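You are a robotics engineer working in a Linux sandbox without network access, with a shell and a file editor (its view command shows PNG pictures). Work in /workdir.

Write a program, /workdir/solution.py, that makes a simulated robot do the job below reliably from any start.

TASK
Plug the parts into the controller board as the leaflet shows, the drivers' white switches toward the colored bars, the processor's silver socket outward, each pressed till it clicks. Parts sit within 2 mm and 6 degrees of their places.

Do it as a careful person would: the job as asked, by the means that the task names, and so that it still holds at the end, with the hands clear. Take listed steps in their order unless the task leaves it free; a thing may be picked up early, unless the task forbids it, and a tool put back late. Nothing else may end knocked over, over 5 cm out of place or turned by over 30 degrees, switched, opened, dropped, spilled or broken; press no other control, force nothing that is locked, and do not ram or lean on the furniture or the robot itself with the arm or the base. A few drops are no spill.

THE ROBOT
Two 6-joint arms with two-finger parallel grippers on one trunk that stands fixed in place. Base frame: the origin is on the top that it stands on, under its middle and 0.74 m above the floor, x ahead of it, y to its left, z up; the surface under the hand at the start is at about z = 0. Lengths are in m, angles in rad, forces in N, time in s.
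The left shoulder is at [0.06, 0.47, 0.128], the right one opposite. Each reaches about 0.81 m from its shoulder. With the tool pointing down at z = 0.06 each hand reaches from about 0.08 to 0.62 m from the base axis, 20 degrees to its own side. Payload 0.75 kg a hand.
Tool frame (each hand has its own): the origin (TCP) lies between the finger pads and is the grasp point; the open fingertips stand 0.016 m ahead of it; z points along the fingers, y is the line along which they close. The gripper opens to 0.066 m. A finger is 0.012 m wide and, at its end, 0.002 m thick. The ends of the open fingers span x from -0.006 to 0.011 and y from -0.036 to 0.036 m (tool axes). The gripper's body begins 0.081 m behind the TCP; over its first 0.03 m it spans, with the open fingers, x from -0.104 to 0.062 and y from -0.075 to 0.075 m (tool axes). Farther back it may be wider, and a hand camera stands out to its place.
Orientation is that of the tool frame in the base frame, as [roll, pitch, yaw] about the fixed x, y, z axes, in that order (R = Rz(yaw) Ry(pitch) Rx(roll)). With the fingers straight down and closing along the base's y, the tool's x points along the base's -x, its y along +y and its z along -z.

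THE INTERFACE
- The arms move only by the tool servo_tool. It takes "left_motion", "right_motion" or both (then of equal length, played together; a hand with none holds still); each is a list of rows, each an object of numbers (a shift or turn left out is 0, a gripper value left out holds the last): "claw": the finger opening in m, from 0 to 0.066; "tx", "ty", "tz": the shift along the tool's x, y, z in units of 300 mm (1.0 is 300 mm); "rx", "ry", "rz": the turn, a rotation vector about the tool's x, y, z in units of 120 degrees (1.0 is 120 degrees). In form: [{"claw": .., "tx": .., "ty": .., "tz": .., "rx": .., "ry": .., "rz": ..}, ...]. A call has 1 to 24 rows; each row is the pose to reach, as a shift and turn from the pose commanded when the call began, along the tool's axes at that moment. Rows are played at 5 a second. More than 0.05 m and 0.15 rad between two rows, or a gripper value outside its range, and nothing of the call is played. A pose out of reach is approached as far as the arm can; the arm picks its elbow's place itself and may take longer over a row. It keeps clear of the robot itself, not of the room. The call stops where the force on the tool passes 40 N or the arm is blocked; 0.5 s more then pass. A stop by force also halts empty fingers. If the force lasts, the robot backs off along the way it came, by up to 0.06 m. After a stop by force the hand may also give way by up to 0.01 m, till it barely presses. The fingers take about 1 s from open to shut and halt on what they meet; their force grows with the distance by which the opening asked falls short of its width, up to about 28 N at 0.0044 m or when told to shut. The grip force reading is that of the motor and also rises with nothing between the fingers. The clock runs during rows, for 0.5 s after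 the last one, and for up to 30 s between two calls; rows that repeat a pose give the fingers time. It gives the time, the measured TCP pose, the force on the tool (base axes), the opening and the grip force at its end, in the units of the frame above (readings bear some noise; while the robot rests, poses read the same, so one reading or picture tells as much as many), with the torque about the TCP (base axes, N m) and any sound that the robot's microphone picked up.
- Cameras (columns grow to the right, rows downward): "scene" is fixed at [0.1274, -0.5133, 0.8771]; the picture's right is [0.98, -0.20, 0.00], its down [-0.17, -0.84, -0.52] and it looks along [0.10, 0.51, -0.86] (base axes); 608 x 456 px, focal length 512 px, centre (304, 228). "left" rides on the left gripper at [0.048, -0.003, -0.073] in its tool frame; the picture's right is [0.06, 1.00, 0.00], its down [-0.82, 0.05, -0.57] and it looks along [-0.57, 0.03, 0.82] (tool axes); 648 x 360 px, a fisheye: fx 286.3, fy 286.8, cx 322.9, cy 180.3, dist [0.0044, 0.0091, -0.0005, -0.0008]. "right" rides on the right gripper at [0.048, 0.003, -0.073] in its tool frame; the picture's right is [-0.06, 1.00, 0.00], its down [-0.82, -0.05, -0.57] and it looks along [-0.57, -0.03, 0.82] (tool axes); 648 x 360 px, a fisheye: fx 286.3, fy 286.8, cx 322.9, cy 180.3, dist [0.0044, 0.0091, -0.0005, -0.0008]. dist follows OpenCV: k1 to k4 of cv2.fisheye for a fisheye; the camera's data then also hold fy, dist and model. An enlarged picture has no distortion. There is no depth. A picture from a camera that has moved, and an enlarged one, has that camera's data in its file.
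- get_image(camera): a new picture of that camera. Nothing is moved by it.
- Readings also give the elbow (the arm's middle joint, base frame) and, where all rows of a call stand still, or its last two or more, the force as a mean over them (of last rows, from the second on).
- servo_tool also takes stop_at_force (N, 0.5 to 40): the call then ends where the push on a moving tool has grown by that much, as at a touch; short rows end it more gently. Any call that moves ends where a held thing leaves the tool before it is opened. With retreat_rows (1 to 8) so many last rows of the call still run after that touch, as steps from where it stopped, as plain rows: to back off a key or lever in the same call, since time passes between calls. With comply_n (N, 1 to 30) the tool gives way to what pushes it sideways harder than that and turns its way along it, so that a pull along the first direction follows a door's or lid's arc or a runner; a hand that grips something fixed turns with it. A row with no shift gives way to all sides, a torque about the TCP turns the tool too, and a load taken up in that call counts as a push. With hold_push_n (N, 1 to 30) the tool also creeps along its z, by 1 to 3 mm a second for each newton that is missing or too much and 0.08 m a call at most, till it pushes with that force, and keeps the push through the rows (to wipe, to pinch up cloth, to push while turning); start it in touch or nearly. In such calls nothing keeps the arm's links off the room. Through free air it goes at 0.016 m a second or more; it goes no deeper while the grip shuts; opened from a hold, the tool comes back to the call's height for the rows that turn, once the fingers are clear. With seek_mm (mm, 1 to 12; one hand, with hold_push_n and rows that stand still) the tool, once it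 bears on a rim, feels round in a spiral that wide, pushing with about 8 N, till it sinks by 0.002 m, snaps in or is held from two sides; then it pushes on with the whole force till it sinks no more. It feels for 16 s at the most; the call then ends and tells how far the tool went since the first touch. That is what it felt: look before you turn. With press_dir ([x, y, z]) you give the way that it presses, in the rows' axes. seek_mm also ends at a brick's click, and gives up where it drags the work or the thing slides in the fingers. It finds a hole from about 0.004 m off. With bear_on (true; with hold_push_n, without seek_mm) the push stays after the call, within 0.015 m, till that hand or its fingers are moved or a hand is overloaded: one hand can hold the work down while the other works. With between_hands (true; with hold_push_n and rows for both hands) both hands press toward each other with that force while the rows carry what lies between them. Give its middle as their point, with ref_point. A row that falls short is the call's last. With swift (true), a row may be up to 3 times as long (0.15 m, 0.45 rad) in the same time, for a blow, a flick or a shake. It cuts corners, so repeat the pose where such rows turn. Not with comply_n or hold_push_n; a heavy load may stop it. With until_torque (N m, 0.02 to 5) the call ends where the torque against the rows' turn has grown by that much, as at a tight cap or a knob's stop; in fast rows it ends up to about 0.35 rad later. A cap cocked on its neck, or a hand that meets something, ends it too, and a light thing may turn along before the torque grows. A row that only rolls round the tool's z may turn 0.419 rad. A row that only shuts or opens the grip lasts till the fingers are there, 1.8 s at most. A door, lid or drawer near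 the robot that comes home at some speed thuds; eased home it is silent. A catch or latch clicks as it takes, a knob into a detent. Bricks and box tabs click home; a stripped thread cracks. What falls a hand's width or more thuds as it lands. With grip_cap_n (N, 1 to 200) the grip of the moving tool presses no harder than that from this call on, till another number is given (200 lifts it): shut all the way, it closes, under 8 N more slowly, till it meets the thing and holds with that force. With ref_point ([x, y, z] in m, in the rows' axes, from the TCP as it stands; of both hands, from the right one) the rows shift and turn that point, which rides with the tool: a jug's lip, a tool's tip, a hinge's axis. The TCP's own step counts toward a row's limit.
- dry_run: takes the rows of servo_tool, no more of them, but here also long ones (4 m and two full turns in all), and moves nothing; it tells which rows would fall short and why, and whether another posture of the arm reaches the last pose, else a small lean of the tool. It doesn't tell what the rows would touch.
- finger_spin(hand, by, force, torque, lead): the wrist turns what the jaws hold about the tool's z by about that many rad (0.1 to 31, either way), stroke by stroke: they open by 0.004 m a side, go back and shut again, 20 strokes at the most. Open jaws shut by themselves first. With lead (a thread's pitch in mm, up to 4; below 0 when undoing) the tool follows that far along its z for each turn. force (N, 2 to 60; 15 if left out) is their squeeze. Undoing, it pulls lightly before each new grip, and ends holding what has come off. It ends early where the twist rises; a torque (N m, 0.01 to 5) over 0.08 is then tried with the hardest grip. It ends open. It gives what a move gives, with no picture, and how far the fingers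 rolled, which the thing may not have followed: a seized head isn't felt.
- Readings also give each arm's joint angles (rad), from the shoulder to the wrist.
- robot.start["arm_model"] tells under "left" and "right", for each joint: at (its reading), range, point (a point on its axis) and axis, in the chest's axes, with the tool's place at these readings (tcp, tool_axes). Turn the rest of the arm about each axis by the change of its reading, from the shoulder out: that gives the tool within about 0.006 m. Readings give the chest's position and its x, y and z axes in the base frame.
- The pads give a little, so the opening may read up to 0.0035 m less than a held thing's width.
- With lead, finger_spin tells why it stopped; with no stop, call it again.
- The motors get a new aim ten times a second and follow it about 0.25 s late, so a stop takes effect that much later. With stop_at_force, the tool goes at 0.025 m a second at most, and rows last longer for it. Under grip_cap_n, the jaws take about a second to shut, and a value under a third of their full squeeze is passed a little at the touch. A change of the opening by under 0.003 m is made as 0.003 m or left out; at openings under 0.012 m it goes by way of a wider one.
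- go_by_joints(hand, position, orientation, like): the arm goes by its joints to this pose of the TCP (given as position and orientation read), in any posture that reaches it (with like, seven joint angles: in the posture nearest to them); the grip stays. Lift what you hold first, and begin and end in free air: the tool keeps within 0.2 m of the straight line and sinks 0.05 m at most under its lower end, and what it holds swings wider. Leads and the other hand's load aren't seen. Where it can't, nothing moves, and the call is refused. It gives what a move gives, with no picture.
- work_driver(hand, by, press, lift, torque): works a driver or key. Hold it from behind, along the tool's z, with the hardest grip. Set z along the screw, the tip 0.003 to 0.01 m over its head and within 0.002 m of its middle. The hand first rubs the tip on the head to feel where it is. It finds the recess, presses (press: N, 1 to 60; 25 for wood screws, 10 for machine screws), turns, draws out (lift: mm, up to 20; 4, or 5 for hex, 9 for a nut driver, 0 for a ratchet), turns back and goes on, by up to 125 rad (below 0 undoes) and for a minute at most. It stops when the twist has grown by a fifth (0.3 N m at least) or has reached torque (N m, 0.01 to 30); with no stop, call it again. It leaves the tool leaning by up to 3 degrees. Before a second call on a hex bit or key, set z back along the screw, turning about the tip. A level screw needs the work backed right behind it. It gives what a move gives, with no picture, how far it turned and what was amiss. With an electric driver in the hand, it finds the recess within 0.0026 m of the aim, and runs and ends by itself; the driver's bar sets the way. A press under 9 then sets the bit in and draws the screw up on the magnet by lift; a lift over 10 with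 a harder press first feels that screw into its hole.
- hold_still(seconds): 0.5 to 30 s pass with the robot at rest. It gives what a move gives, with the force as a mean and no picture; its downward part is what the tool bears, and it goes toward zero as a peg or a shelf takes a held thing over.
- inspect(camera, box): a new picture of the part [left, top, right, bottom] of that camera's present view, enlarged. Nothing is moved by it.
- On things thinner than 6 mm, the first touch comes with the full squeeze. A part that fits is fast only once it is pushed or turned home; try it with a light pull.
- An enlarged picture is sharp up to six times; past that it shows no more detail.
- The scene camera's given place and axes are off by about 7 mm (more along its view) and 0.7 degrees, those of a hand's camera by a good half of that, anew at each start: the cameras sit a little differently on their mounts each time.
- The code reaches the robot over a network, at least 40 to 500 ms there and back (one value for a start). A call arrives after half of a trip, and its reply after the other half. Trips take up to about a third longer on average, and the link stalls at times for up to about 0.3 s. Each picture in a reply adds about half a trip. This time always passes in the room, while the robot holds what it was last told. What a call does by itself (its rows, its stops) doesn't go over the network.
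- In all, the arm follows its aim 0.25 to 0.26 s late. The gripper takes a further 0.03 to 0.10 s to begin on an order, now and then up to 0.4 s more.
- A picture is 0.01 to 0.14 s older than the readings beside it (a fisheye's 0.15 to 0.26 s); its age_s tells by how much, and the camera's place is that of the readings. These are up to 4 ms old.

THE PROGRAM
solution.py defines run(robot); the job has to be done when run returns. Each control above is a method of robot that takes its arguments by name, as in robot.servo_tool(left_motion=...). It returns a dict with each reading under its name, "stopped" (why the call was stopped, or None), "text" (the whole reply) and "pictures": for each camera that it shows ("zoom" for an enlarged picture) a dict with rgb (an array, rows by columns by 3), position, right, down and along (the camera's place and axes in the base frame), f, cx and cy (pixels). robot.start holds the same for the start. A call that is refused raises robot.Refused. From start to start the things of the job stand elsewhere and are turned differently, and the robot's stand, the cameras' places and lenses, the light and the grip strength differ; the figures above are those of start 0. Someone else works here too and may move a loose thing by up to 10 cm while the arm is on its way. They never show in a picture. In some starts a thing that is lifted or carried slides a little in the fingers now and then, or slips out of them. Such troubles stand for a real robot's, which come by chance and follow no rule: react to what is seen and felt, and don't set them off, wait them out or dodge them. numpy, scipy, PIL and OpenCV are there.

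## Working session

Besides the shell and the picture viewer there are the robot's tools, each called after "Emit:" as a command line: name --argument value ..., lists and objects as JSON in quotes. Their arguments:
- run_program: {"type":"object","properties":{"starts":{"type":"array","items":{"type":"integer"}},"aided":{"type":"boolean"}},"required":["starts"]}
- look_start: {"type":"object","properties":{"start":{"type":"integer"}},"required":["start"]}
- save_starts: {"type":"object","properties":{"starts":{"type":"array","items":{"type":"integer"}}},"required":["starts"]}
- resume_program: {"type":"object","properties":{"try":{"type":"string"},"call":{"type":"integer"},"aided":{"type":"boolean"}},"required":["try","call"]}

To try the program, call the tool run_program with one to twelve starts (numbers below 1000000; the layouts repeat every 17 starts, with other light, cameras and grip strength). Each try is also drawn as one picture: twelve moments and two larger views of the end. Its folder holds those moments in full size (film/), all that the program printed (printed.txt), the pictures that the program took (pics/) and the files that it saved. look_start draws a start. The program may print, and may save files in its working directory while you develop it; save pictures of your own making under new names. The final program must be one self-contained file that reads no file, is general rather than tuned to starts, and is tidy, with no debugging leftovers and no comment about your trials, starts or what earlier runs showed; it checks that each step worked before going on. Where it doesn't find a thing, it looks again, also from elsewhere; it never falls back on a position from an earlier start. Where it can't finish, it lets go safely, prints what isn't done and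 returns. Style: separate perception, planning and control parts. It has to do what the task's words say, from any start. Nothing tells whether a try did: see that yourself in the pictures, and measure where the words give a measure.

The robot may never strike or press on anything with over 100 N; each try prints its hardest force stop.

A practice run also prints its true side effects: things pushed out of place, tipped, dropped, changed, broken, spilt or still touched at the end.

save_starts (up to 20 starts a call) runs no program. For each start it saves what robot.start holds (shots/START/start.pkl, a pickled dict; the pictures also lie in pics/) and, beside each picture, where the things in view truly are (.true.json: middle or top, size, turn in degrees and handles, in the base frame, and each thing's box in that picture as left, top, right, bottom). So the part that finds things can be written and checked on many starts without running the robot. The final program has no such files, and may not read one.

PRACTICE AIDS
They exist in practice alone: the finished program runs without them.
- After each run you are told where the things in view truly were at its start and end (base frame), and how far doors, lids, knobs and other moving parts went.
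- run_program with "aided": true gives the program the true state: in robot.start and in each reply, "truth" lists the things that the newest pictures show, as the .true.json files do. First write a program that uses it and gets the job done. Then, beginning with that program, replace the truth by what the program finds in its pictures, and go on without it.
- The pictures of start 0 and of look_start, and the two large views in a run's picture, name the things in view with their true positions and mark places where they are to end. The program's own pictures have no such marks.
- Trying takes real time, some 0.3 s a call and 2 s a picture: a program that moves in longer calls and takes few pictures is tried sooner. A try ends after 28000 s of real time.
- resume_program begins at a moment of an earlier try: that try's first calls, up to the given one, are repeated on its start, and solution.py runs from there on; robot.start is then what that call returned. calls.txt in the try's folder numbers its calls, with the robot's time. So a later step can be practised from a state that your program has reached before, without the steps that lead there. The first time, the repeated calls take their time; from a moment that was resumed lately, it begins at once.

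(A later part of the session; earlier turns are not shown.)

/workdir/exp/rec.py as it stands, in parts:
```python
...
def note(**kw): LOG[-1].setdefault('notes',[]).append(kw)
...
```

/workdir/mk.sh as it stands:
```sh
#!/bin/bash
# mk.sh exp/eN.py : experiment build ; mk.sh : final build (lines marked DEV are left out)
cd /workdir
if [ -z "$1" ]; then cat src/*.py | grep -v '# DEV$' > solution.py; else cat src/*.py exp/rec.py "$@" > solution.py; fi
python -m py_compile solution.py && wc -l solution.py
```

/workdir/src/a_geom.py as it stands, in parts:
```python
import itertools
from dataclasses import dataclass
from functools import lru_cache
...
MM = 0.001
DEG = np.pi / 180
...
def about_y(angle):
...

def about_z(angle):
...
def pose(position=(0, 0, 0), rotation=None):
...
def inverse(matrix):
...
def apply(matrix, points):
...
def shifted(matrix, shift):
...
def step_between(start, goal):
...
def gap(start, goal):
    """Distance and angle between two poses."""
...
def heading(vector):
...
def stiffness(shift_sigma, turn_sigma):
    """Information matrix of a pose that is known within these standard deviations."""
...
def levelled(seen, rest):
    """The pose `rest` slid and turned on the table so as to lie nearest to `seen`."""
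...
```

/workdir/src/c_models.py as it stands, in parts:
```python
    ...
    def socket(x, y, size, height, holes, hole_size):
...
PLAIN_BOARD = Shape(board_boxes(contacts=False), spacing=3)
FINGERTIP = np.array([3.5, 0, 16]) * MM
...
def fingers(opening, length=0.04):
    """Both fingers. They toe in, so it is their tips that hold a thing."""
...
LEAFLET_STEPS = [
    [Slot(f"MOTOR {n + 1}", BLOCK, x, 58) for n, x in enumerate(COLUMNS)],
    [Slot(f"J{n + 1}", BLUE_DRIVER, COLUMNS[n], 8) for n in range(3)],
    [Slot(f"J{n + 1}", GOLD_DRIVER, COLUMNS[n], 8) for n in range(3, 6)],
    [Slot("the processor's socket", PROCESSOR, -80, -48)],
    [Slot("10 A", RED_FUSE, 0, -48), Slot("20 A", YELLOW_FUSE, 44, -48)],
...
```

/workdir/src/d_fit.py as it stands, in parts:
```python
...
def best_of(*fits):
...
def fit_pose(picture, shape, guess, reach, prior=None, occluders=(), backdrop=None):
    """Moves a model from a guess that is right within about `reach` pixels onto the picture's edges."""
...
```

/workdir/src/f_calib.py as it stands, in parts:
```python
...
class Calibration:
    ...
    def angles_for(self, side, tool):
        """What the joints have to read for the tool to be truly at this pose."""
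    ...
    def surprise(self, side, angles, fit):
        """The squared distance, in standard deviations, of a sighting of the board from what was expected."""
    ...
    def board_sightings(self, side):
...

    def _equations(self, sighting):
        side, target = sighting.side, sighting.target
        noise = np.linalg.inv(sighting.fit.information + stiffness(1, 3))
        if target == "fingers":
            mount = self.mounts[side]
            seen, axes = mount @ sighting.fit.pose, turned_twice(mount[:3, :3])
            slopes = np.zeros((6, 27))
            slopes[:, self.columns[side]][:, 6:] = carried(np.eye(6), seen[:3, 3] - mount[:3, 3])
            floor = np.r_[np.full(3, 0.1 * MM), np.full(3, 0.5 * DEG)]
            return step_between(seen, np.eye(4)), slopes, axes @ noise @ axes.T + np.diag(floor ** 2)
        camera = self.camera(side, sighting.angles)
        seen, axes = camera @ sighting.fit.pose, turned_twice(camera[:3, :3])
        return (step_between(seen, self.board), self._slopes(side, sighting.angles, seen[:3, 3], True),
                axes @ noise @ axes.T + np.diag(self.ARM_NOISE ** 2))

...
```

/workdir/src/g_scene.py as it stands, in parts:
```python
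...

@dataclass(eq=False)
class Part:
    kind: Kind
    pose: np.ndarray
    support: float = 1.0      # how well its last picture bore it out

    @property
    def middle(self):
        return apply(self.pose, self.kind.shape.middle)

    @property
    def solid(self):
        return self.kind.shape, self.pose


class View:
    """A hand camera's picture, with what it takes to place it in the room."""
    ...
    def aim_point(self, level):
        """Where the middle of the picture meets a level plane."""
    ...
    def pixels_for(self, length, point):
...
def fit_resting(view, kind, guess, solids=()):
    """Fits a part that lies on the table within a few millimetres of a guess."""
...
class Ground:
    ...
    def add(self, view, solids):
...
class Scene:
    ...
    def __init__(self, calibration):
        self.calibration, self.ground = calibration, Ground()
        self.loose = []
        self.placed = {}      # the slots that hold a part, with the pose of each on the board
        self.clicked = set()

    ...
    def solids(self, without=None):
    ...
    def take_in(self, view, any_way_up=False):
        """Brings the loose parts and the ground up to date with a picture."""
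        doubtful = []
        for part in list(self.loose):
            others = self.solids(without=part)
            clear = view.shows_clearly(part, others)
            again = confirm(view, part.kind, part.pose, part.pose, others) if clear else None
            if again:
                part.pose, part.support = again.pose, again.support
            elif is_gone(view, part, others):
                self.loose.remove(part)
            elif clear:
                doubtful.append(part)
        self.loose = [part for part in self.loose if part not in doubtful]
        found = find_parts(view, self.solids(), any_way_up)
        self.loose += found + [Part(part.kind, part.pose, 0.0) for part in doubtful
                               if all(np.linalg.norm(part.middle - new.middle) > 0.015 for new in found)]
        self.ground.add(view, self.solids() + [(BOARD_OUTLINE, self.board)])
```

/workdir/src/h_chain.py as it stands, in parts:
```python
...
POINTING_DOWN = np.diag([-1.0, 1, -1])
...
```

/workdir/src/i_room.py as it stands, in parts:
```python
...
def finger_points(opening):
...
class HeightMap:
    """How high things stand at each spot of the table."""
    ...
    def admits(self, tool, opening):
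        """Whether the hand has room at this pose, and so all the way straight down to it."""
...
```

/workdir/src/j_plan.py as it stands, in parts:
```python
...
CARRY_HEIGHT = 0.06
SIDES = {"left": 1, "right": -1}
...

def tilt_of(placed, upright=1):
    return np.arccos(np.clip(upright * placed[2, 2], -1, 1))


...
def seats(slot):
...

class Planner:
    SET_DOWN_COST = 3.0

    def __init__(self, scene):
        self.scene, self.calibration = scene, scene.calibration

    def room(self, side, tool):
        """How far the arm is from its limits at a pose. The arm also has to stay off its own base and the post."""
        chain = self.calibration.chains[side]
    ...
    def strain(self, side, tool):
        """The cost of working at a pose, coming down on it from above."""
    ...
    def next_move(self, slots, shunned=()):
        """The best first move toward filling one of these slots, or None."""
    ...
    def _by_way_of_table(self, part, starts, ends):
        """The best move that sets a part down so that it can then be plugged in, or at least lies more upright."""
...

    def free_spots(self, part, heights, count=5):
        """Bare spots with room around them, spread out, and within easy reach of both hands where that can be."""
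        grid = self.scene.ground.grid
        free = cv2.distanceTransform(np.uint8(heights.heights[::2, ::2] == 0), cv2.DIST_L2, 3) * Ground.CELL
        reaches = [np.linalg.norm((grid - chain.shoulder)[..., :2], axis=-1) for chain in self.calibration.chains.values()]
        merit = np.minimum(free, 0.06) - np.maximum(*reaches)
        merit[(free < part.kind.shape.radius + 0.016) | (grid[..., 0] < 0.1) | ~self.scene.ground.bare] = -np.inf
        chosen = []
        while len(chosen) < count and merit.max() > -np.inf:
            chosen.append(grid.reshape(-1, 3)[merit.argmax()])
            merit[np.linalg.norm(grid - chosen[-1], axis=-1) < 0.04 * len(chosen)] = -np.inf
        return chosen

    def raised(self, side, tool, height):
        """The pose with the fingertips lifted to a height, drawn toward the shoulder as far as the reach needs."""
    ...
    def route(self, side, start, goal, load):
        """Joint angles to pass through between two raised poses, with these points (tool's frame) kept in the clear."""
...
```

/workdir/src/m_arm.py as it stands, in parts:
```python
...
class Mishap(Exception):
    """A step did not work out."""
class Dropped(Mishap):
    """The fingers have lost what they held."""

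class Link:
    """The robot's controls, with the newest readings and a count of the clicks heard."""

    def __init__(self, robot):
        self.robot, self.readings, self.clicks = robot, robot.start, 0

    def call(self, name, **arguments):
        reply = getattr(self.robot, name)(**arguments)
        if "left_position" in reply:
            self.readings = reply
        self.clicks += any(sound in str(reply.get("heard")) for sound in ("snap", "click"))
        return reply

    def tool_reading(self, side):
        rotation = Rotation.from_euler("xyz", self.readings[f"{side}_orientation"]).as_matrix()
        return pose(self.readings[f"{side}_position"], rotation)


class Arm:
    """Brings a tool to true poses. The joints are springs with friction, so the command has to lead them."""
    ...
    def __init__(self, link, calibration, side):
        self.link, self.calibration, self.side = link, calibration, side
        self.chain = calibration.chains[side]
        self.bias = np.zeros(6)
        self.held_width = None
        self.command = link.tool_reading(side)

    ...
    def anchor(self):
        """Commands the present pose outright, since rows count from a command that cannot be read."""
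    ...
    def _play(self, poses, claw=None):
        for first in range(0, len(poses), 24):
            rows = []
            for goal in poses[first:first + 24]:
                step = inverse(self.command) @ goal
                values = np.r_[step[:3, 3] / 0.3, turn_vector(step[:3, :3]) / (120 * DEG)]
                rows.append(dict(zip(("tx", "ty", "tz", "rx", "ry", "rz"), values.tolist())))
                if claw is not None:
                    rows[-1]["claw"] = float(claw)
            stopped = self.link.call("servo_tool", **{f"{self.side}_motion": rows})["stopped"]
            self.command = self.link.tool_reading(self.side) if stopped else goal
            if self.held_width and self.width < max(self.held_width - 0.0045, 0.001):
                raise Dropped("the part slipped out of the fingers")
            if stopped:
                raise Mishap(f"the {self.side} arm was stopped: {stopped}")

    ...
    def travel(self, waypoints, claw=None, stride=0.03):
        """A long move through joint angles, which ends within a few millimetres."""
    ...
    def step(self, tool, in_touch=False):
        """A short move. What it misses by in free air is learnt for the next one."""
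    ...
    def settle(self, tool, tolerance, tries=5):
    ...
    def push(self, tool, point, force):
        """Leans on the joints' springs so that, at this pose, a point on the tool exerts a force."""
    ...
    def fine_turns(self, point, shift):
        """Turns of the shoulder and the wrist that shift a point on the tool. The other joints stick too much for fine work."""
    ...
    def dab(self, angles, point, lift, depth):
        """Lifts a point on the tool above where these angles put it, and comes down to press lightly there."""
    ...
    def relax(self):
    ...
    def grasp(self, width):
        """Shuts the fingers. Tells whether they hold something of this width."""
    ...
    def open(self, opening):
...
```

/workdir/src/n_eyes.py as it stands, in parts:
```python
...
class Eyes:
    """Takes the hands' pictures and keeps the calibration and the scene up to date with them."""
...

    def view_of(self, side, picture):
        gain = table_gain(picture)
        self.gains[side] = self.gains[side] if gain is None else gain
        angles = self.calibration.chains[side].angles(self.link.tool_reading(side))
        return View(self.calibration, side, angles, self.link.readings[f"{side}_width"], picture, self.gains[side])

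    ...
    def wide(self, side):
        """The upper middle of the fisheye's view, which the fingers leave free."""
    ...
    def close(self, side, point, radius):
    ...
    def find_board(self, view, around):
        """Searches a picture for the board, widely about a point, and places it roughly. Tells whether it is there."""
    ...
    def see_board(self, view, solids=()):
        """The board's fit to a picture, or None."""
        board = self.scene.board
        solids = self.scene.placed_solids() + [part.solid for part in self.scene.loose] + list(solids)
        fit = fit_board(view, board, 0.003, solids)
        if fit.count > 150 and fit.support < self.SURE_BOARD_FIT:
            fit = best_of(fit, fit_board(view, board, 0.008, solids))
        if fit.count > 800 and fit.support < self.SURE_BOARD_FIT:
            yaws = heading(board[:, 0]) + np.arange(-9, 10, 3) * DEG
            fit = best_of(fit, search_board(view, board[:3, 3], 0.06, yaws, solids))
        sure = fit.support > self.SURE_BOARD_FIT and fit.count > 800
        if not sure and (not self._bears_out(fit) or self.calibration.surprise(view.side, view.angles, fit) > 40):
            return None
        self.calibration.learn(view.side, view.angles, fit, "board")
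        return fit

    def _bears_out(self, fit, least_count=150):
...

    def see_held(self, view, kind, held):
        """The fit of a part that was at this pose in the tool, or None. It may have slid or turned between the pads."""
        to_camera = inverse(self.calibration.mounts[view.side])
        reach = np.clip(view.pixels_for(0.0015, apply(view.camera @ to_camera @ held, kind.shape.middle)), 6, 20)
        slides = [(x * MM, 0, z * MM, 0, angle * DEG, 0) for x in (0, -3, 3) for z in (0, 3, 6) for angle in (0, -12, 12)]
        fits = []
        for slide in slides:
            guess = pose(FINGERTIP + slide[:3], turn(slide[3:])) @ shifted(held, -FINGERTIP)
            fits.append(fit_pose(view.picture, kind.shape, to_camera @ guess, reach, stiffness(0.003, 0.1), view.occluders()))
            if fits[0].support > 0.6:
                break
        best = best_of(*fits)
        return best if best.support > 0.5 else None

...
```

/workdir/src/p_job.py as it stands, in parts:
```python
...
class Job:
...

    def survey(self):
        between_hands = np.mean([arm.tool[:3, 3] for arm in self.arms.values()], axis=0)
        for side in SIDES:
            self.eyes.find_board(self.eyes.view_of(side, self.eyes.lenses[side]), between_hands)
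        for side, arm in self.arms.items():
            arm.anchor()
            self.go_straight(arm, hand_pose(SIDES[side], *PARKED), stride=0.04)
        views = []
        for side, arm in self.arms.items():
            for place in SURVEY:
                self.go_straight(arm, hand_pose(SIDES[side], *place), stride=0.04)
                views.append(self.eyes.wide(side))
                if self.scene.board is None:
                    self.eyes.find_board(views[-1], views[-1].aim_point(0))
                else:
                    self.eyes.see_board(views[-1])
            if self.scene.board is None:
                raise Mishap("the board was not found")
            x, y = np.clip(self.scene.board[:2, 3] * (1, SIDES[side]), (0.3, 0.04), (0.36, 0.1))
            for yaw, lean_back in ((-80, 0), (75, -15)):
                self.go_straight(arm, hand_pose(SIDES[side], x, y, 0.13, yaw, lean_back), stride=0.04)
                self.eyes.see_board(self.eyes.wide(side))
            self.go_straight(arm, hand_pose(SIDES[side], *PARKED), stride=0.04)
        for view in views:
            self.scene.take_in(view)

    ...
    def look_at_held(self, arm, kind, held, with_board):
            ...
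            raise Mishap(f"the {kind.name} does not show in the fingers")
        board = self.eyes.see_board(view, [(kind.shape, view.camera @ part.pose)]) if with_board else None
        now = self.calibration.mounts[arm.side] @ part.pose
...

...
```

```bash
cd /workdir && python - <<'EOF'
def sub(path, a, b):
    s=open(path).read(); assert s.count(a)==1, (path,a,s.count(a)); open(path,'w').write(s.replace(a,b))

# ---- scene: where things went missing
g='src/g_scene.py'
sub(g,'''        self.loose = []
''','''        self.loose = []
        self.last_seen = []   # the spots from which parts have vanished
''')
sub(g,'''                self.loose.remove(part)
            elif clear''','''                self.loose.remove(part)
                self.last_seen.append(part.middle)
            elif clear''')

# ---- calibration: a board that has been moved
f='src/f_calib.py'
sub(f,'''    def _equations(self, sighting):''','''    def move_board(self, board):
        """Takes note that the board has been moved, as if it had lain there in all sightings so far."""
        for sighting in self.sightings:
            if sighting.target == "board":
                camera = self.camera(sighting.side, sighting.angles)
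                sighting.fit.pose = inverse(camera) @ board @ inverse(self.board) @ camera @ sighting.fit.pose
        self.board = board

    def _equations(self, sighting):''')

# ---- planning
j='src/j_plan.py'
sub(j,'''def tilt_of(placed''','''@dataclass(eq=False)
class Load:
    kind: Kind
    grip: Grip
    pose: np.ndarray          # the part's pose in the tool

    @property
    def present_grip(self):
        return replace(self.grip, tool=inverse(self.pose))


def tilt_of(placed''')
sub('src/a_geom.py','from dataclasses import dataclass','from dataclasses import dataclass, replace')
sub(j,'''    def free_spots(self''','''    def way_to_table(self, side, load, placed):
        """The best move that sets down a part that a hand holds at this pose."""
        return self._by_way_of_table(Part(load.kind, placed), {(side, load.present_grip): 0}, {})

    def can_plug(self, side, load, seat):
        """Whether a part can still be plugged in as it now lies in the fingers."""
        distance, angle = gap(inverse(load.grip.tool), load.pose)
        tool = seat @ inverse(load.pose)
        return distance < 2 * MM and angle < 4 * DEG or (
            self.room(side, tool) > 0.03 and HeightMap(self.scene).admits(shifted(tool, 1.5 * MM * Z), load.grip.width + 5 * MM))

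    def pressing_pose(self, kind, placed, rather):
        """The side and the pose for pressing on a part with the shut fingers, or None."""
        heights, crown, options = HeightMap(self.scene), apply(placed, kind.crown), []
        for (side, chain), lean, yaw in itertools.product(self.calibration.chains.items(), (0, 10, 20), range(0, 360, 90)):
            outward = about_z(heading(crown - chain.shoulder))
            rotation = outward @ about_y(-lean * DEG) @ outward.T @ about_z(heading(placed[:, 0]) + yaw * DEG) @ POINTING_DOWN
            tool = pose(crown - rotation @ FINGERTIP, rotation)
            cost = self.strain(side, tool) + 2 * (side != rather)
            if cost < np.inf and heights.admits(shifted(tool, 3 * MM * Z), 0):
                options.append((cost, side, tool))
        return min(options, key=lambda option: option[0])[1:] if options else None

    def free_spots(self''')

# ---- arm
m='src/m_arm.py'
sub(m,'''        reply = getattr(self.robot, name)(**arguments)
''','''        try:
            reply = getattr(self.robot, name)(**arguments)
        except self.robot.Refused as refusal:
            raise Mishap(f"{name} was refused: {refusal}") from refusal
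''')

# ---- eyes
n='src/n_eyes.py'
sub(n,'''        if not sure and (not self._bears_out(fit) or self.calibration.surprise(view.side, view.angles, fit) > 40):
            return None
''','''        surprise = self.calibration.surprise(view.side, view.angles, fit)
        if not sure and (not self._bears_out(fit) or surprise > 40):
            return None
        if surprise > 100 and self.calibration.board_sightings(view.side) > 8:
            note(what="BOARDMOVED", d=step_between(board, view.camera @ fit.pose), s=surprise)  # DEV
            self.calibration.move_board(levelled(view.camera @ fit.pose, np.eye(4)))
''')
s=open(n).read()
i=s.index('    def see_held(');k=s.index('    def survey(')
s=s[:i]+'''    def see_load(self, side, load):
        """Finds how a part lies in the fingers, where it may have slid or turned. Gives the board's pose in that picture."""
        shape, to_camera = load.kind.shape, inverse(self.calibration.mounts[side])
        tool = self.calibration.tool(side, self._angles(side))
        view = self.close(side, apply(tool @ load.pose, shape.middle * (1, 1, 0.5)), shape.radius + 0.022)
        reach = np.clip(view.pixels_for(0.0015, apply(tool @ load.pose, shape.middle)), 6, 20)
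        slides = itertools.product((0, -3, 3, -6, 6), (0, 3, 6, -3), (0, -12, 12, -25, 25))
        best = None
        for x, z, angle in sorted(slides, key=lambda slide: np.linalg.norm(slide / np.array([3, 3, 12]))):
            guess = pose(FINGERTIP + (x * MM, 0, z * MM), about_y(angle * DEG)) @ shifted(load.pose, -FINGERTIP)
            fit = fit_pose(view.picture, shape, to_camera @ guess, reach, stiffness(0.003, 0.1), view.occluders())
            best = best_of(fit, best or fit)
            if best.support > 0.62:
                break
        if best.support < 0.5:
            raise Mishap(f"the {load.kind.name} does not show as expected in the fingers")
        note(what="held", sup=best.support, d=step_between(load.pose, inverse(to_camera) @ best.pose), tried=str((x, z, angle)))  # DEV
        load.pose = inverse(to_camera) @ best.pose
        board = self.see_board(view, [(shape, view.camera @ best.pose)])
        note(what="board", sup=board.support if board else 0, b=step_between(self.scene.board, view.camera @ board.pose) if board else np.zeros(6))  # DEV
        load.pose = self.calibration.mounts[side] @ best.pose
        return view.camera @ board.pose if board else self.scene.board

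    def see_in_socket(self, side, slot):
        """The pose on the board of the part that was left in a slot, or None if it does not show there."""
        shape, left = slot.kind.shape, self.scene.placed[slot]
        view = self.close(side, apply(self.scene.board @ left, shape.middle), shape.radius + 0.025)
        board = self.see_board(view)
        board = view.camera @ board.pose if board else self.scene.board
        others = [(other.kind.shape, board @ seat) for other, seat in self.scene.placed.items() if other is not slot]
        occluders = view.occluders([(PLAIN_BOARD, board)] + others)
        reach = np.clip(view.pixels_for(0.002, board[:3, :3] @ left[:3, 3] + board[:3, 3]), 6, 20)
        guesses = [left] + [shifted(nearest_seat(slot, left), share * slot.kind.stroke * Z) for share in (0, 0.5, 1)]
        best = best_of(*(fit_pose(view.picture, shape, inverse(view.camera) @ board @ guess, reach, stiffness(0.003, 0.08), occluders)
                         for guess in guesses))
        seen = inverse(board) @ view.camera @ best.pose
        note(what="socket", sup=best.support, click=slot in self.scene.clicked, d=step_between(nearest_seat(slot, left), seen))  # DEV
        return seen if best.support > 0.55 else None

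'''+s[k:]
s=s.replace('''        angles = self.calibration.chains[side].angles(self.link.tool_reading(side))
        return View(self.calibration, side, angles, ''','''        return View(self.calibration, side, self._angles(side), ''')
s=s.replace('''        angles = self.calibration.chains[side].angles(self.link.tool_reading(side))
        seen, lens = apply(inverse(self.calibration.camera(side, angles)), point)''','''        seen, lens = apply(inverse(self.calibration.camera(side, self._angles(side))), point)''')
s=s.replace('''    def view_of(self''','''    def _angles(self, side):
        return self.calibration.chains[side].angles(self.link.tool_reading(side))

    def view_of(self''')
s=s.replace('''        load.pose = inverse(to_camera) @ best.pose
        board = self''','''        board = self''')
open(n,'w').write(s)
sub(j,'''class Planner:''','''def nearest_seat(slot, placed):
    return min(seats(slot), key=lambda seat: gap(seat, placed)[1])


class Planner:''')
EOF
git --version 2>/dev/null; rm src/p_job.py
cat > src/o_hands.py <<'EOF'


# ======================================================================================
# Control: getting about
# ======================================================================================

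def hand_pose(side, x, y, z, yaw=0, lean_back=0):
    """A pose of the left hand, or its mirror image for the right one."""
    return pose((x, SIDES[side] * y, z), about_z(SIDES[side] * yaw * DEG) @ about_y(lean_back * DEG) @ POINTING_DOWN)


class Hands:
    """Moves one arm at a time over the table, with the other one parked."""

    PARKED = (0.3, 0.47, 0.22)

    def __init__(self, link, planner):
        self.planner, self.calibration = planner, planner.calibration
        self.arms = {side: Arm(link, self.calibration, side) for side in SIDES}
        self.working = None

    def take(self, side):
        if self.working != side:
            self.park()
        self.working = side
        return self.arms[side]

    def park(self):
        if self.working:
            self.go_over(self.arms[self.working], hand_pose(self.working, *self.PARKED))
        self.working = None

    def go_straight(self, arm, tool, stride=0.03, claw=None):
        arm.travel([self.calibration.angles_for(arm.side, tool)], claw, stride)

    def rise(self, arm, height):
        self.go_straight(arm, self.planner.raised(arm.side, shifted(arm.tool, height * Z), 0), stride=0.012)

    def go_over(self, arm, tool, load=None, claw=None):
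        """Lifts the hand clear, brings it round over a pose and comes down to that."""
        points, height = finger_points(0.04), CARRY_HEIGHT
        if load:
            points = np.vstack([points, apply(load.pose, load.kind.shape.corners)])
            height += max(apply(end, FINGERTIP)[2] - apply(end, points)[:, 2].min() for end in (arm.tool, tool))
        lifts = [self.planner.raised(arm.side, arm.tool, height)]
        if apply(arm.tool, FINGERTIP)[2] < height - 0.02:
            lifts.insert(0, self.planner.raised(arm.side, shifted(arm.tool, 0.02 * Z), 0))
        way = [self.calibration.angles_for(arm.side, lift) for lift in lifts]
        way += self.planner.route(arm.side, way[-1], self.planner.raised(arm.side, tool, height), points)
        arm.travel(way + [self.calibration.angles_for(arm.side, self.planner.raised(arm.side, tool, 0))], claw)
EOF
cat > src/p_plug.py <<'EOF'


# ======================================================================================
# Control: getting a part into its socket
# ======================================================================================

PUSHES = (8, 14, 20, 26, 32, 38)      # as asked of the joints' springs; their friction takes a third of it


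def sideways(miss):
    return np.linalg.norm(miss[:2])


class Insertion:
    """Lands a held part's pins on the mouth of its socket, and pushes until it clicks."""

    OFFSETS = np.array([(0, 0), (0, 0), (0.6, 0.6), (-0.6, -0.6), (0.6, -0.6), (-0.6, 0.6)]) * MM

    def __init__(self, arm, eyes, load, seat):
        self.arm, self.eyes, self.load = arm, eyes, load
        self.mouth = shifted(seat, load.kind.stroke * Z)
        self.board, self.clicks = eyes.scene.board, arm.link.clicks

    @property
    def clicked(self):
        return self.arm.link.clicks > self.clicks

    @property
    def placed(self):
        """The part's pose on the board, if it lies in the fingers as it was last seen."""
        return inverse(self.board) @ self.arm.tool @ self.load.pose

    @property
    def miss(self):
        return step_between(self.mouth, self.placed)

    @property
    def has_entered(self):
        miss = self.miss
        return miss[2] < -1.5 * MM and sideways(miss) < 1.6 * MM and np.linalg.norm(miss[3:]) < 10 * DEG

    def tool_at(self, height, offset=(0, 0)):
        return self.board @ shifted(self.mouth, np.r_[offset, height]) @ inverse(self.load.pose)

    def look(self):
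        self.board = self.eyes.see_load(self.arm.side, self.load)
        note(what="look", d=self.miss)  # DEV

    def attempt(self, offset):
        """Tells whether the part has gone into its socket, home or not. If it has not, it is lifted off again."""
        for height in (8 * MM, 5 * MM, 4 * MM):
            self.arm.step(self.tool_at(height, offset))
            note(what="hover", d=self.miss)  # DEV
        self.look()
        if self._land(offset):
            self._push()
        self.arm.relax()
        if not self.clicked:
            self.look()
        if self.clicked or self.has_entered:
            return True
        self.arm.travel([self.arm.calibration.angles_for(self.arm.side, self.tool_at(10 * MM, self.miss[:2]))], stride=0.005)
        self.look()
        return False

    def _land(self, offset):
        """Dabs the pins on the socket, correcting the aim each time, until they come down at the right spot."""
        arm, axes = self.arm, self.board[:3, :3]
        spot = apply(self.board @ self.mouth, np.zeros(3)) + axes @ np.r_[offset, 0]
        landing = arm.angles + arm.fine_turns(spot, spot - (arm.tool @ self.load.pose)[:3, 3])
        for count in range(7):
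            arm.dab(landing, spot, lift=5 * MM, depth=4 * MM)
            miss = self.miss[:3] - np.r_[offset, 0]
            note(what="dab", d=self.miss, f=arm.force)  # DEV
            if sideways(miss) < (0.55 + 0.05 * count) * MM or miss[2] < -2.5 * MM and sideways(miss) < 1.5 * MM:
                return True
            landing = landing - max(0.4, 1 / (count + 1.4)) * arm.fine_turns(spot, axes @ (miss * (1, 1, 0)))
        return False

    def _push(self):
        """Pushes harder and harder. It ends at the click, or where the part strays, sticks or slides in the fingers."""
        start, stroke = self.miss, self.load.kind.stroke
        for force in PUSHES:
            miss = self.miss
            tool = self.tool_at(miss[2] - 0.5 * MM, miss[:2])
            self.arm.push(tool, apply(tool, FINGERTIP), -force * Z)
            miss = self.miss
            note(what="push", n=force, d=miss, f=self.arm.force, click=self.clicked)  # DEV
            strays = sideways(miss - start) > 2.2 * MM and miss[2] > -2.5 * MM
            sticks = force >= 26 and miss[2] > -1.5 * MM or self.arm.force[2] > 30
            if self.clicked or strays or sticks or miss[2] < -(stroke + 5 * MM if self.load.grip.central else stroke / 2):
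                return


def press_with_fingertips(arm, tool):
    """Presses down on what lies under the shut fingers at this pose. Tells whether it clicked."""
    clicks, spot = arm.link.clicks, apply(tool, FINGERTIP)
    for height in (10 * MM, 5 * MM, 3 * MM):
        arm.step(shifted(tool, height * Z))
    arm.step(shifted(tool, -MM * Z), in_touch=True)
    for force in PUSHES + (44,):
        arm.push(shifted(tool, (arm.tool[2, 3] - tool[2, 3]) * Z), spot, -force * Z)
        miss = step_between(tool, arm.tool)
        note(what="press", n=force, d=miss, f=arm.force, click=arm.link.clicks > clicks)  # DEV
        if arm.link.clicks > clicks or arm.force[2] > 30 or sideways(miss) > 4 * MM or miss[2] < -10 * MM:
            break
    arm.relax()
    return arm.link.clicks > clicks
EOF
cat > src/q_job.py <<'EOF'


# ======================================================================================
# Control: the job
# ======================================================================================

class Job:
    SURVEY = [(0.22, 0.22, 0.24, 0, 20), (0.18, 0.18, 0.24, 90, 20), (0.26, 0.3, 0.24, 90, -10), (0.42, 0.42, 0.24, 0, 0),
              (0.42, 0.26, 0.24, 0, -10), (0.34, 0.06, 0.24, 0, 0)]

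    def __init__(self, robot):
        self.link = Link(robot)
        self.eyes = Eyes(self.link)
        self.scene, self.calibration = self.eyes.scene, self.eyes.calibration
        self.planner = Planner(self.scene)
        self.hands = Hands(self.link, self.planner)
        self.shunned = []     # the holds with which a move has failed

    # ---- finding the board and the parts ----

    def begin(self):
        between_hands = np.mean([arm.tool[:3, 3] for arm in self.hands.arms.values()], axis=0)
        for side in SIDES:
            self.eyes.find_board(self.eyes.view_of(side, self.eyes.lenses[side]), between_hands)
        for side, arm in self.hands.arms.items():
            arm.anchor()
            self.hands.go_straight(arm, hand_pose(side, *Hands.PARKED), stride=0.04)
        views = [view for side in SIDES for view in self.tour(side)]
        for view in views:
            self.scene.take_in(view)

    def tour(self, side):
        """Takes a parked hand's camera over its half of the table and close over the board. Gives the views of the table."""
        def look_from(*place):
            self.hands.go_straight(self.hands.arms[side], hand_pose(side, *place), stride=0.04)
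            view = self.eyes.wide(side)
            seen = self.scene.board is not None and self.eyes.see_board(view)
            if not seen and not self.calibration.board_sightings(side):
                self.eyes.find_board(view, view.aim_point(0) if self.scene.board is None else self.scene.board[:3, 3])
            return view

        views = [look_from(*place) for place in self.SURVEY]
        if self.scene.board is not None:
            x, y = np.clip(self.scene.board[:2, 3] * (1, SIDES[side]), (0.3, 0.04), (0.36, 0.1))
            for number, place in enumerate([(0.13, -80, 0), (0.13, 75, -15), (0.18, 0, 0), (0.2, 40, 0), (0.2, -40, 0)]):
                if number < 2 or self.calibration.board_sightings(side) < 5:
                    look_from(x, y, *place)
        self.hands.go_straight(self.hands.arms[side], hand_pose(side, *Hands.PARKED), stride=0.04)
        return views

    def look_at(self, spot, distance, choice=0):
        viewpoints = self.planner.viewpoints(spot, distance)
        viewpoints.sort(key=lambda viewpoint: viewpoint[0] != self.hands.working)
        if viewpoints:
            side, tool = viewpoints[choice % len(viewpoints)]
            self.hands.go_over(self.hands.take(side), tool, claw=0.066)
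            self.eyes.survey(side, any_way_up=True)

    def search(self, slots):
        """Looks for the parts for these slots: where things were last seen, and then all over. Tells whether one is found."""
        def found():
            return any(part.kind is slot.kind for part in self.scene.loose for slot in slots)

        for spot in self.scene.last_seen[::-1][:3]:
            for choice, distance in enumerate((0.2, 0.26, 0.26)):
                note(what="SEARCH", at=spot * 1e3)  # DEV
                self.look_at(spot * (1, 1, 0), distance, choice)
                if found():
                    return True
        self.hands.park()
        for side in SIDES:
            note(what="SEARCH", side=side)  # DEV
            for view in self.tour(side):
                self.scene.take_in(view, any_way_up=True)
            if found():
                return True
        return False

    # ---- moving one part ----

    def pick(self, arm, move):
        """Takes up a part. Gives the load, or None if the part no longer lies as was planned for."""
        part, grip, planned = move.part, move.grip, move.part.pose
        hover = max(0.045, apply(planned @ grip.tool, FINGERTIP)[2] + 0.03)
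        self.hands.go_over(arm, self.planner.raised(arm.side, planned @ grip.tool, hover), claw=grip.opening)
        view = self.eyes.survey(arm.side)
        distance, angle = gap(planned, part.pose)
        if part not in self.scene.loose or distance > 0.012 or angle > 10 * DEG:
            return None
        if not HeightMap(self.scene, part).admits(shifted(part.pose @ grip.tool, MM * Z), grip.opening - 2 * MM):
            return None
        fit = fit_resting(view, part.kind, part.pose, self.scene.solids(without=part))
        lying = shifted(part.pose, (view.camera @ fit.pose)[:3, 3] - part.pose[:3, 3])
        goal, bias = lying @ grip.tool, arm.bias
        note(what="pick", kind=part.kind.name, sup=fit.support, d=step_between(planned, view.camera @ fit.pose))  # DEV
        self.hands.go_straight(arm, self.planner.raised(arm.side, shifted(goal, 0.022 * Z), 0))
        for height in (12 * MM, 4 * MM):
            arm.step(shifted(goal, height * Z))
        arm.settle(goal, 0.9 * MM, 3)
        note(what="atgrip", d=step_between(goal, arm.tool), bias=arm.bias * 1e3)  # DEV
        if gap(goal, arm.tool)[0] > 3 * MM:
            arm.bias = bias
            raise Mishap(f"the fingers did not get down around the {part.kind.name}")
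        if not arm.grasp(grip.width):
            raise Mishap(f"the {part.kind.name} was not gripped")
        self.scene.loose.remove(part)
        held = inverse(arm.tool) @ lying
        return Load(part.kind, grip, shifted(held, -apply(held, apply(grip.tool, FINGERTIP))[1] * Y))

    def set_down(self, arm, load, goal):
        self.hands.go_over(arm, shifted(goal, 0.016 * Z) @ inverse(load.pose), load)
        with contextlib.suppress(Unseen):
            self.eyes.see_load(arm.side, load)
        for height in (8 * MM, 3 * MM):
            arm.step(shifted(goal, height * Z) @ inverse(load.pose))
        arm.step(shifted(goal, -1.5 * MM * Z) @ inverse(load.pose), in_touch=True)
        arm.relax()
        note(what="setdown", d=step_between(goal, arm.tool @ load.pose))  # DEV
        self.scene.loose.append(Part(load.kind, levelled(arm.tool @ load.pose, goal)))
        arm.open(load.grip.opening)

    def plug(self, arm, load, slot, goal):
        seat = nearest_seat(slot, inverse(self.scene.board) @ goal)
        insertion = Insertion(arm, self.eyes, load, seat)
        self.hands.go_over(arm, insertion.tool_at(14 * MM), load)
        insertion.look()
        for offset in Insertion.OFFSETS:
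            if not self.planner.can_plug(arm.side, load, self.scene.board @ seat):
                raise Mishap(f"the {load.kind.name} has slid too far in the fingers")
            if insertion.attempt(offset):
                break
        else:
            raise Mishap(f"the {load.kind.name} does not go into {slot.name}")
        self.scene.placed[slot] = seat if insertion.clicked else insertion.placed
        if insertion.clicked:
            self.scene.clicked.add(slot)
        arm.open(load.grip.opening)
        self.hands.rise(arm, 0.022)
        self.check(arm, slot)

    def check(self, arm, slot):
        """Looks at a part that was left in its socket. If it does not stand there, it counts as loose again."""
        seen = self.eyes.see_in_socket(arm.side, slot)
        miss = None if seen is None else step_between(nearest_seat(slot, seen), seen)
        if slot in self.scene.clicked and (seen is None or np.linalg.norm(miss[:3]) < 3.5 * MM):
            return
        self.scene.clicked.discard(slot)
        if seen is not None and sideways(miss) < 2 * MM and np.linalg.norm(miss[3:]) < 12 * DEG:
            self.scene.placed[slot] = seen
            return
        self.scene.last_seen.append(apply(self.scene.board, self.scene.placed.pop(slot)[:3, 3]))
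        if seen is not None:
            self.scene.loose.append(Part(slot.kind, self.scene.board @ seen))

    def press(self, slot):
        """Presses home a part that stands in its socket."""
        choice = self.planner.pressing_pose(slot.kind, self.scene.board @ self.scene.placed[slot], self.hands.working)
        if choice is None:
            raise Mishap(f"no hand can press on the {slot.kind.name} in {slot.name}")
        arm, tool = self.hands.take(choice[0]), choice[1]
        self.hands.go_over(arm, shifted(tool, 0.02 * Z), claw=0)
        if press_with_fingertips(arm, tool):
            self.scene.clicked.add(slot)
            self.scene.placed[slot] = nearest_seat(slot, self.scene.placed[slot])
        self.hands.rise(arm, 0.025)
        arm.open(0.05)
        self.check(arm, slot)

    def carry_out(self, move):
        arm, load = self.hands.take(move.side), None
        try:
            load = self.pick(arm, move)
            if load and move.slot:
                self.plug(arm, load, move.slot, move.goal)
            elif load:
                self.set_down(arm, load, move.goal)
        except Mishap as mishap:
            print(f"Trying again: {mishap}.")
            note(what="MISHAP", text=str(mishap))  # DEV
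            if not isinstance(mishap, Dropped):
                self.shunned.append((move.part.kind, move.side, move.grip))
            self.free(arm, load)

    def free(self, arm, load):
        """After a mishap: sets down what the hand still holds, and draws the hand up."""
        try:
            arm.anchor()
            if load and arm.held_width:
                move = self.planner.way_to_table(arm.side, load, arm.tool @ load.pose)
                if move:
                    self.set_down(arm, load, move.goal)
        except Mishap:
            arm.anchor()
        self.scene.last_seen.append(apply(arm.tool, FINGERTIP))
        arm.open(load.grip.opening if load else min(arm.width + 0.011, 0.066))
        self.hands.rise(arm, 0.025)

    # ---- the leaflet's steps ----

    def fill(self, slots):
        for _ in range(4 * len(slots) + 10):
            standing = [slot for slot in slots if slot in self.scene.placed and slot not in self.scene.clicked]
            empty = [slot for slot in slots if slot not in self.scene.placed]
            if standing:
                self.press(standing[0])
            elif not empty:
                return
            else:
                move = self.planner.next_move(empty, self.shunned)
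                if move:
                    TAG[0] = move.slot.name if move.slot else "table"  # DEV
                    note(what="MOVE", kind=move.part.kind.name, side=move.side, at=move.part.middle * 1e3, w=move.grip.width * 1e3, tilt=tilt_of(move.goal @ move.grip.tool, -1) / DEG)  # DEV
                    self.carry_out(move)
                elif not self.search(empty):
                    return

    def do(self):
        self.begin()
        note(what="survey", n=len(self.scene.loose))  # DEV
        for slots in LEAFLET_STEPS:
            self.fill(slots)
        self.hands.park()
        undone = [f"{slot.kind.name} in {slot.name}" for slots in LEAFLET_STEPS for slot in slots if slot not in self.scene.clicked]
        print("Not done: " + ", ".join(undone) if undone else "All parts are plugged in and have clicked.")
EOF
python - <<'EOF'
def sub(path, a, b):
    s=open(path).read(); assert s.count(a)==1, (path,a,s.count(a)); open(path,'w').write(s.replace(a,b))
sub('/workdir/src/a_geom.py','import itertools\n','import contextlib\nimport itertools\n')
m='/workdir/src/m_arm.py'
sub(m,'''class Link:''','''class Unseen(Mishap):
    """A picture does not show a thing where it should be."""


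class Link:''')
sub(m,'''    @property
    def angles(self):''','''    @property
    def force(self):
        return np.array(self.link.readings[f"{self.side}_force"])

    @property
    def angles(self):''')
sub(m,'''                raise Dropped(''','''                self.held_width = None
                raise Dropped(''')
sub('/workdir/src/n_eyes.py','raise Mishap(f"the {load.kind.name} does not show','raise Unseen(f"the {load.kind.name} does not show')
EOF
sed -i 's/^exec(/def note(**k): pass\nTAG=[None]\nexec(/' exp/lib.py
./mk.sh exp/main.py
```

```text
2060 solution.py
```

Emit:
run_program --starts '[3,5]'

```text
start 3: the program ran to its end; ended at 1228 s after 489 calls; force stops 0; side effects: none; picture: runs/019_start3/film.png
truly, at the start (base frame, m): blue stepper driver middle [0.245, 0.325, 0.014], turned 49.0 degrees; green terminal block middle [0.452, -0.217, 0.011], turned -72.0 degrees; blue stepper driver middle [0.217, 0.257, 0.014], turned 159.0 degrees; green terminal block middle [0.445, -0.111, 0.011], turned -170.0 degrees; blue stepper driver middle [0.416, 0.281, 0.014], turned -48.0 degrees; green terminal block middle [0.27, 0.13, 0.011], turned -78.0 degrees; gold stepper driver middle [0.196, 0.19, 0.011], turned -97.0 degrees; green terminal block middle [0.36, -0.154, 0.011], turned -179.0 degrees; gold stepper driver middle [0.318, 0.292, 0.011], turned -25.0 degrees; green terminal block middle [0.402, -0.259, 0.011], turned -142.0 degrees; gold stepper driver middle [0.475, 0.318, 0.011], turned 178.0 degrees; green terminal block middle [0.217, -0.122, 0.011], turned 65.0 degrees; red processor module middle [0.135, -0.042, 0.012], turned -161.0 degrees; black relay middle [0.302, -0.194, 0.018],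 turned -118.0 degrees; red fuse middle [0.27, -0.121, 0.002], turned -68.0 degrees; yellow fuse middle [0.169, 0.083, 0.002], turned 115.0 degrees
truly, at the end (base frame, m): blue stepper driver middle [0.393, 0.081, 0.029], turned -90.0 degrees; green terminal block middle [0.443, 0.039, 0.025], turned -90.0 degrees; blue stepper driver middle [0.393, 0.123, 0.028], turned -90.0 degrees; green terminal block middle [0.443, 0.081, 0.025], turned -90.0 degrees; blue stepper driver middle [0.393, 0.165, 0.028], turned -90.0 degrees; green terminal block middle [0.443, 0.165, 0.025], turned 90.0 degrees; gold stepper driver middle [0.393, -0.045, 0.026], turned -90.0 degrees; green terminal block middle [0.443, 0.123, 0.025], turned -90.0 degrees; gold stepper driver middle [0.393, -0.003, 0.026], turned -90.0 degrees; green terminal block middle [0.443, -0.045, 0.025], turned 90.0 degrees; gold stepper driver middle [0.393, 0.039, 0.026], turned -90.0 degrees; green terminal block middle [0.443, -0.003, 0.025], turned -89.0 degrees; red processor module middle [0.337, 0.14, 0.027], turned -90.0 degrees; black relay middle [0.337, -0.04, 0.032], turned -90.0 degrees; red fuse middle [0.337, 0.06, 0.024], turned 90.0 degrees; yellow fuse middle [0.337, 0.016, 0.024], turned 91.0 degrees
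Trying again: the fingers did not get down around the relay.
All parts are plugged in and have clicked.

start 5: the program crashed; ended at 1240 s after 517 calls; force stops 0; side effects: none; picture: runs/019_start5/film.png
truly, at the start (base frame, m): blue stepper driver middle [0.507, -0.164, 0.014], turned 75.0 degrees; green terminal block middle [0.56, -0.365, 0.011], turned -123.0 degrees; blue stepper driver middle [0.384, 0.11, 0.014], turned -78.0 degrees; green terminal block middle [0.292, -0.32, 0.011], turned -56.0 degrees; blue stepper driver middle [0.521, 0.031, 0.014], turned 161.0 degrees; green terminal block middle [0.301, -0.494, 0.011], turned 30.0 degrees; gold stepper driver middle [0.256, 0.201, 0.011], turned -95.0 degrees; green terminal block middle [0.184, -0.334, 0.011], turned 106.0 degrees; gold stepper driver middle [0.246, 0.121, 0.011], turned 122.0 degrees; green terminal block middle [0.638, -0.362, 0.011], turned -67.0 degrees; gold stepper driver middle [0.089, 0.022, 0.011], turned 34.0 degrees; green terminal block middle [0.198, -0.208, 0.011], turned 66.0 degrees; red processor module middle [0.318, 0.123, 0.012], turned -16.0 degrees; black relay middle [0.207, 0.023, 0.018], turned -68.0 degrees; red fuse middle [0.243, -0.268, 0.002], turned 39.0 degrees; yellow fuse middle [0.493, -0.272, 0.002], turned 154.0 degrees
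truly, at the end (base frame, m): blue stepper driver middle [0.393, -0.069, 0.028], turned -90.0 degrees; green terminal block middle [0.443, -0.111, 0.025], turned -90.0 degrees; blue stepper driver middle [0.393, 0.015, 0.029], turned -90.0 degrees; green terminal block middle [0.443, -0.195, 0.025], turned -90.0 degrees; blue stepper driver middle [0.393, -0.027, 0.028], turned -90.0 degrees; green terminal block middle [0.443, -0.153, 0.025], turned -90.0 degrees; gold stepper driver middle [0.393, -0.153, 0.026], turned -90.0 degrees; green terminal block middle [0.443, -0.069, 0.025], turned 90.0 degrees; gold stepper driver middle [0.393, -0.195, 0.026], turned -90.0 degrees; green terminal block middle [0.443, -0.027, 0.025], turned -90.0 degrees; gold stepper driver middle [0.388, -0.106, 0.024], turned -91.0 degrees; green terminal block middle [0.443, 0.015, 0.025], turned 90.0 degrees; red processor module middle [0.337, -0.009, 0.031], turned -90.0 degrees; black relay middle [0.207, 0.023, 0.018], turned -68.0 degrees; red fuse middle [0.243, -0.268, 0.002], turned 39.0 degrees; fuse stand middle [0.245, -0.15, 0.006], turned -90.0 degrees
Trying again: the fingers did not get down around the terminal block.
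Traceback (most recent call last):
  File "solution.py", line 2059, in run
    try: Job(robot).do()
         ~~~~~~~~~~~~~^^
  File "solution.py", line 2038, in do
    self.fill(slots)
    ~~~~~~~~~^^^^^^^
  File "solution.py", line 2022, in fill
    self.press(standing[0])
    ~~~~~~~~~~^^^^^^^^^^^^^
  File "solution.py", line 1976, in press
    raise Mishap(f"no hand can press on the {slot.kind.name} in {slot.name}")
<run_path>.Mishap: no hand can press on the processor in the processor's socket
```

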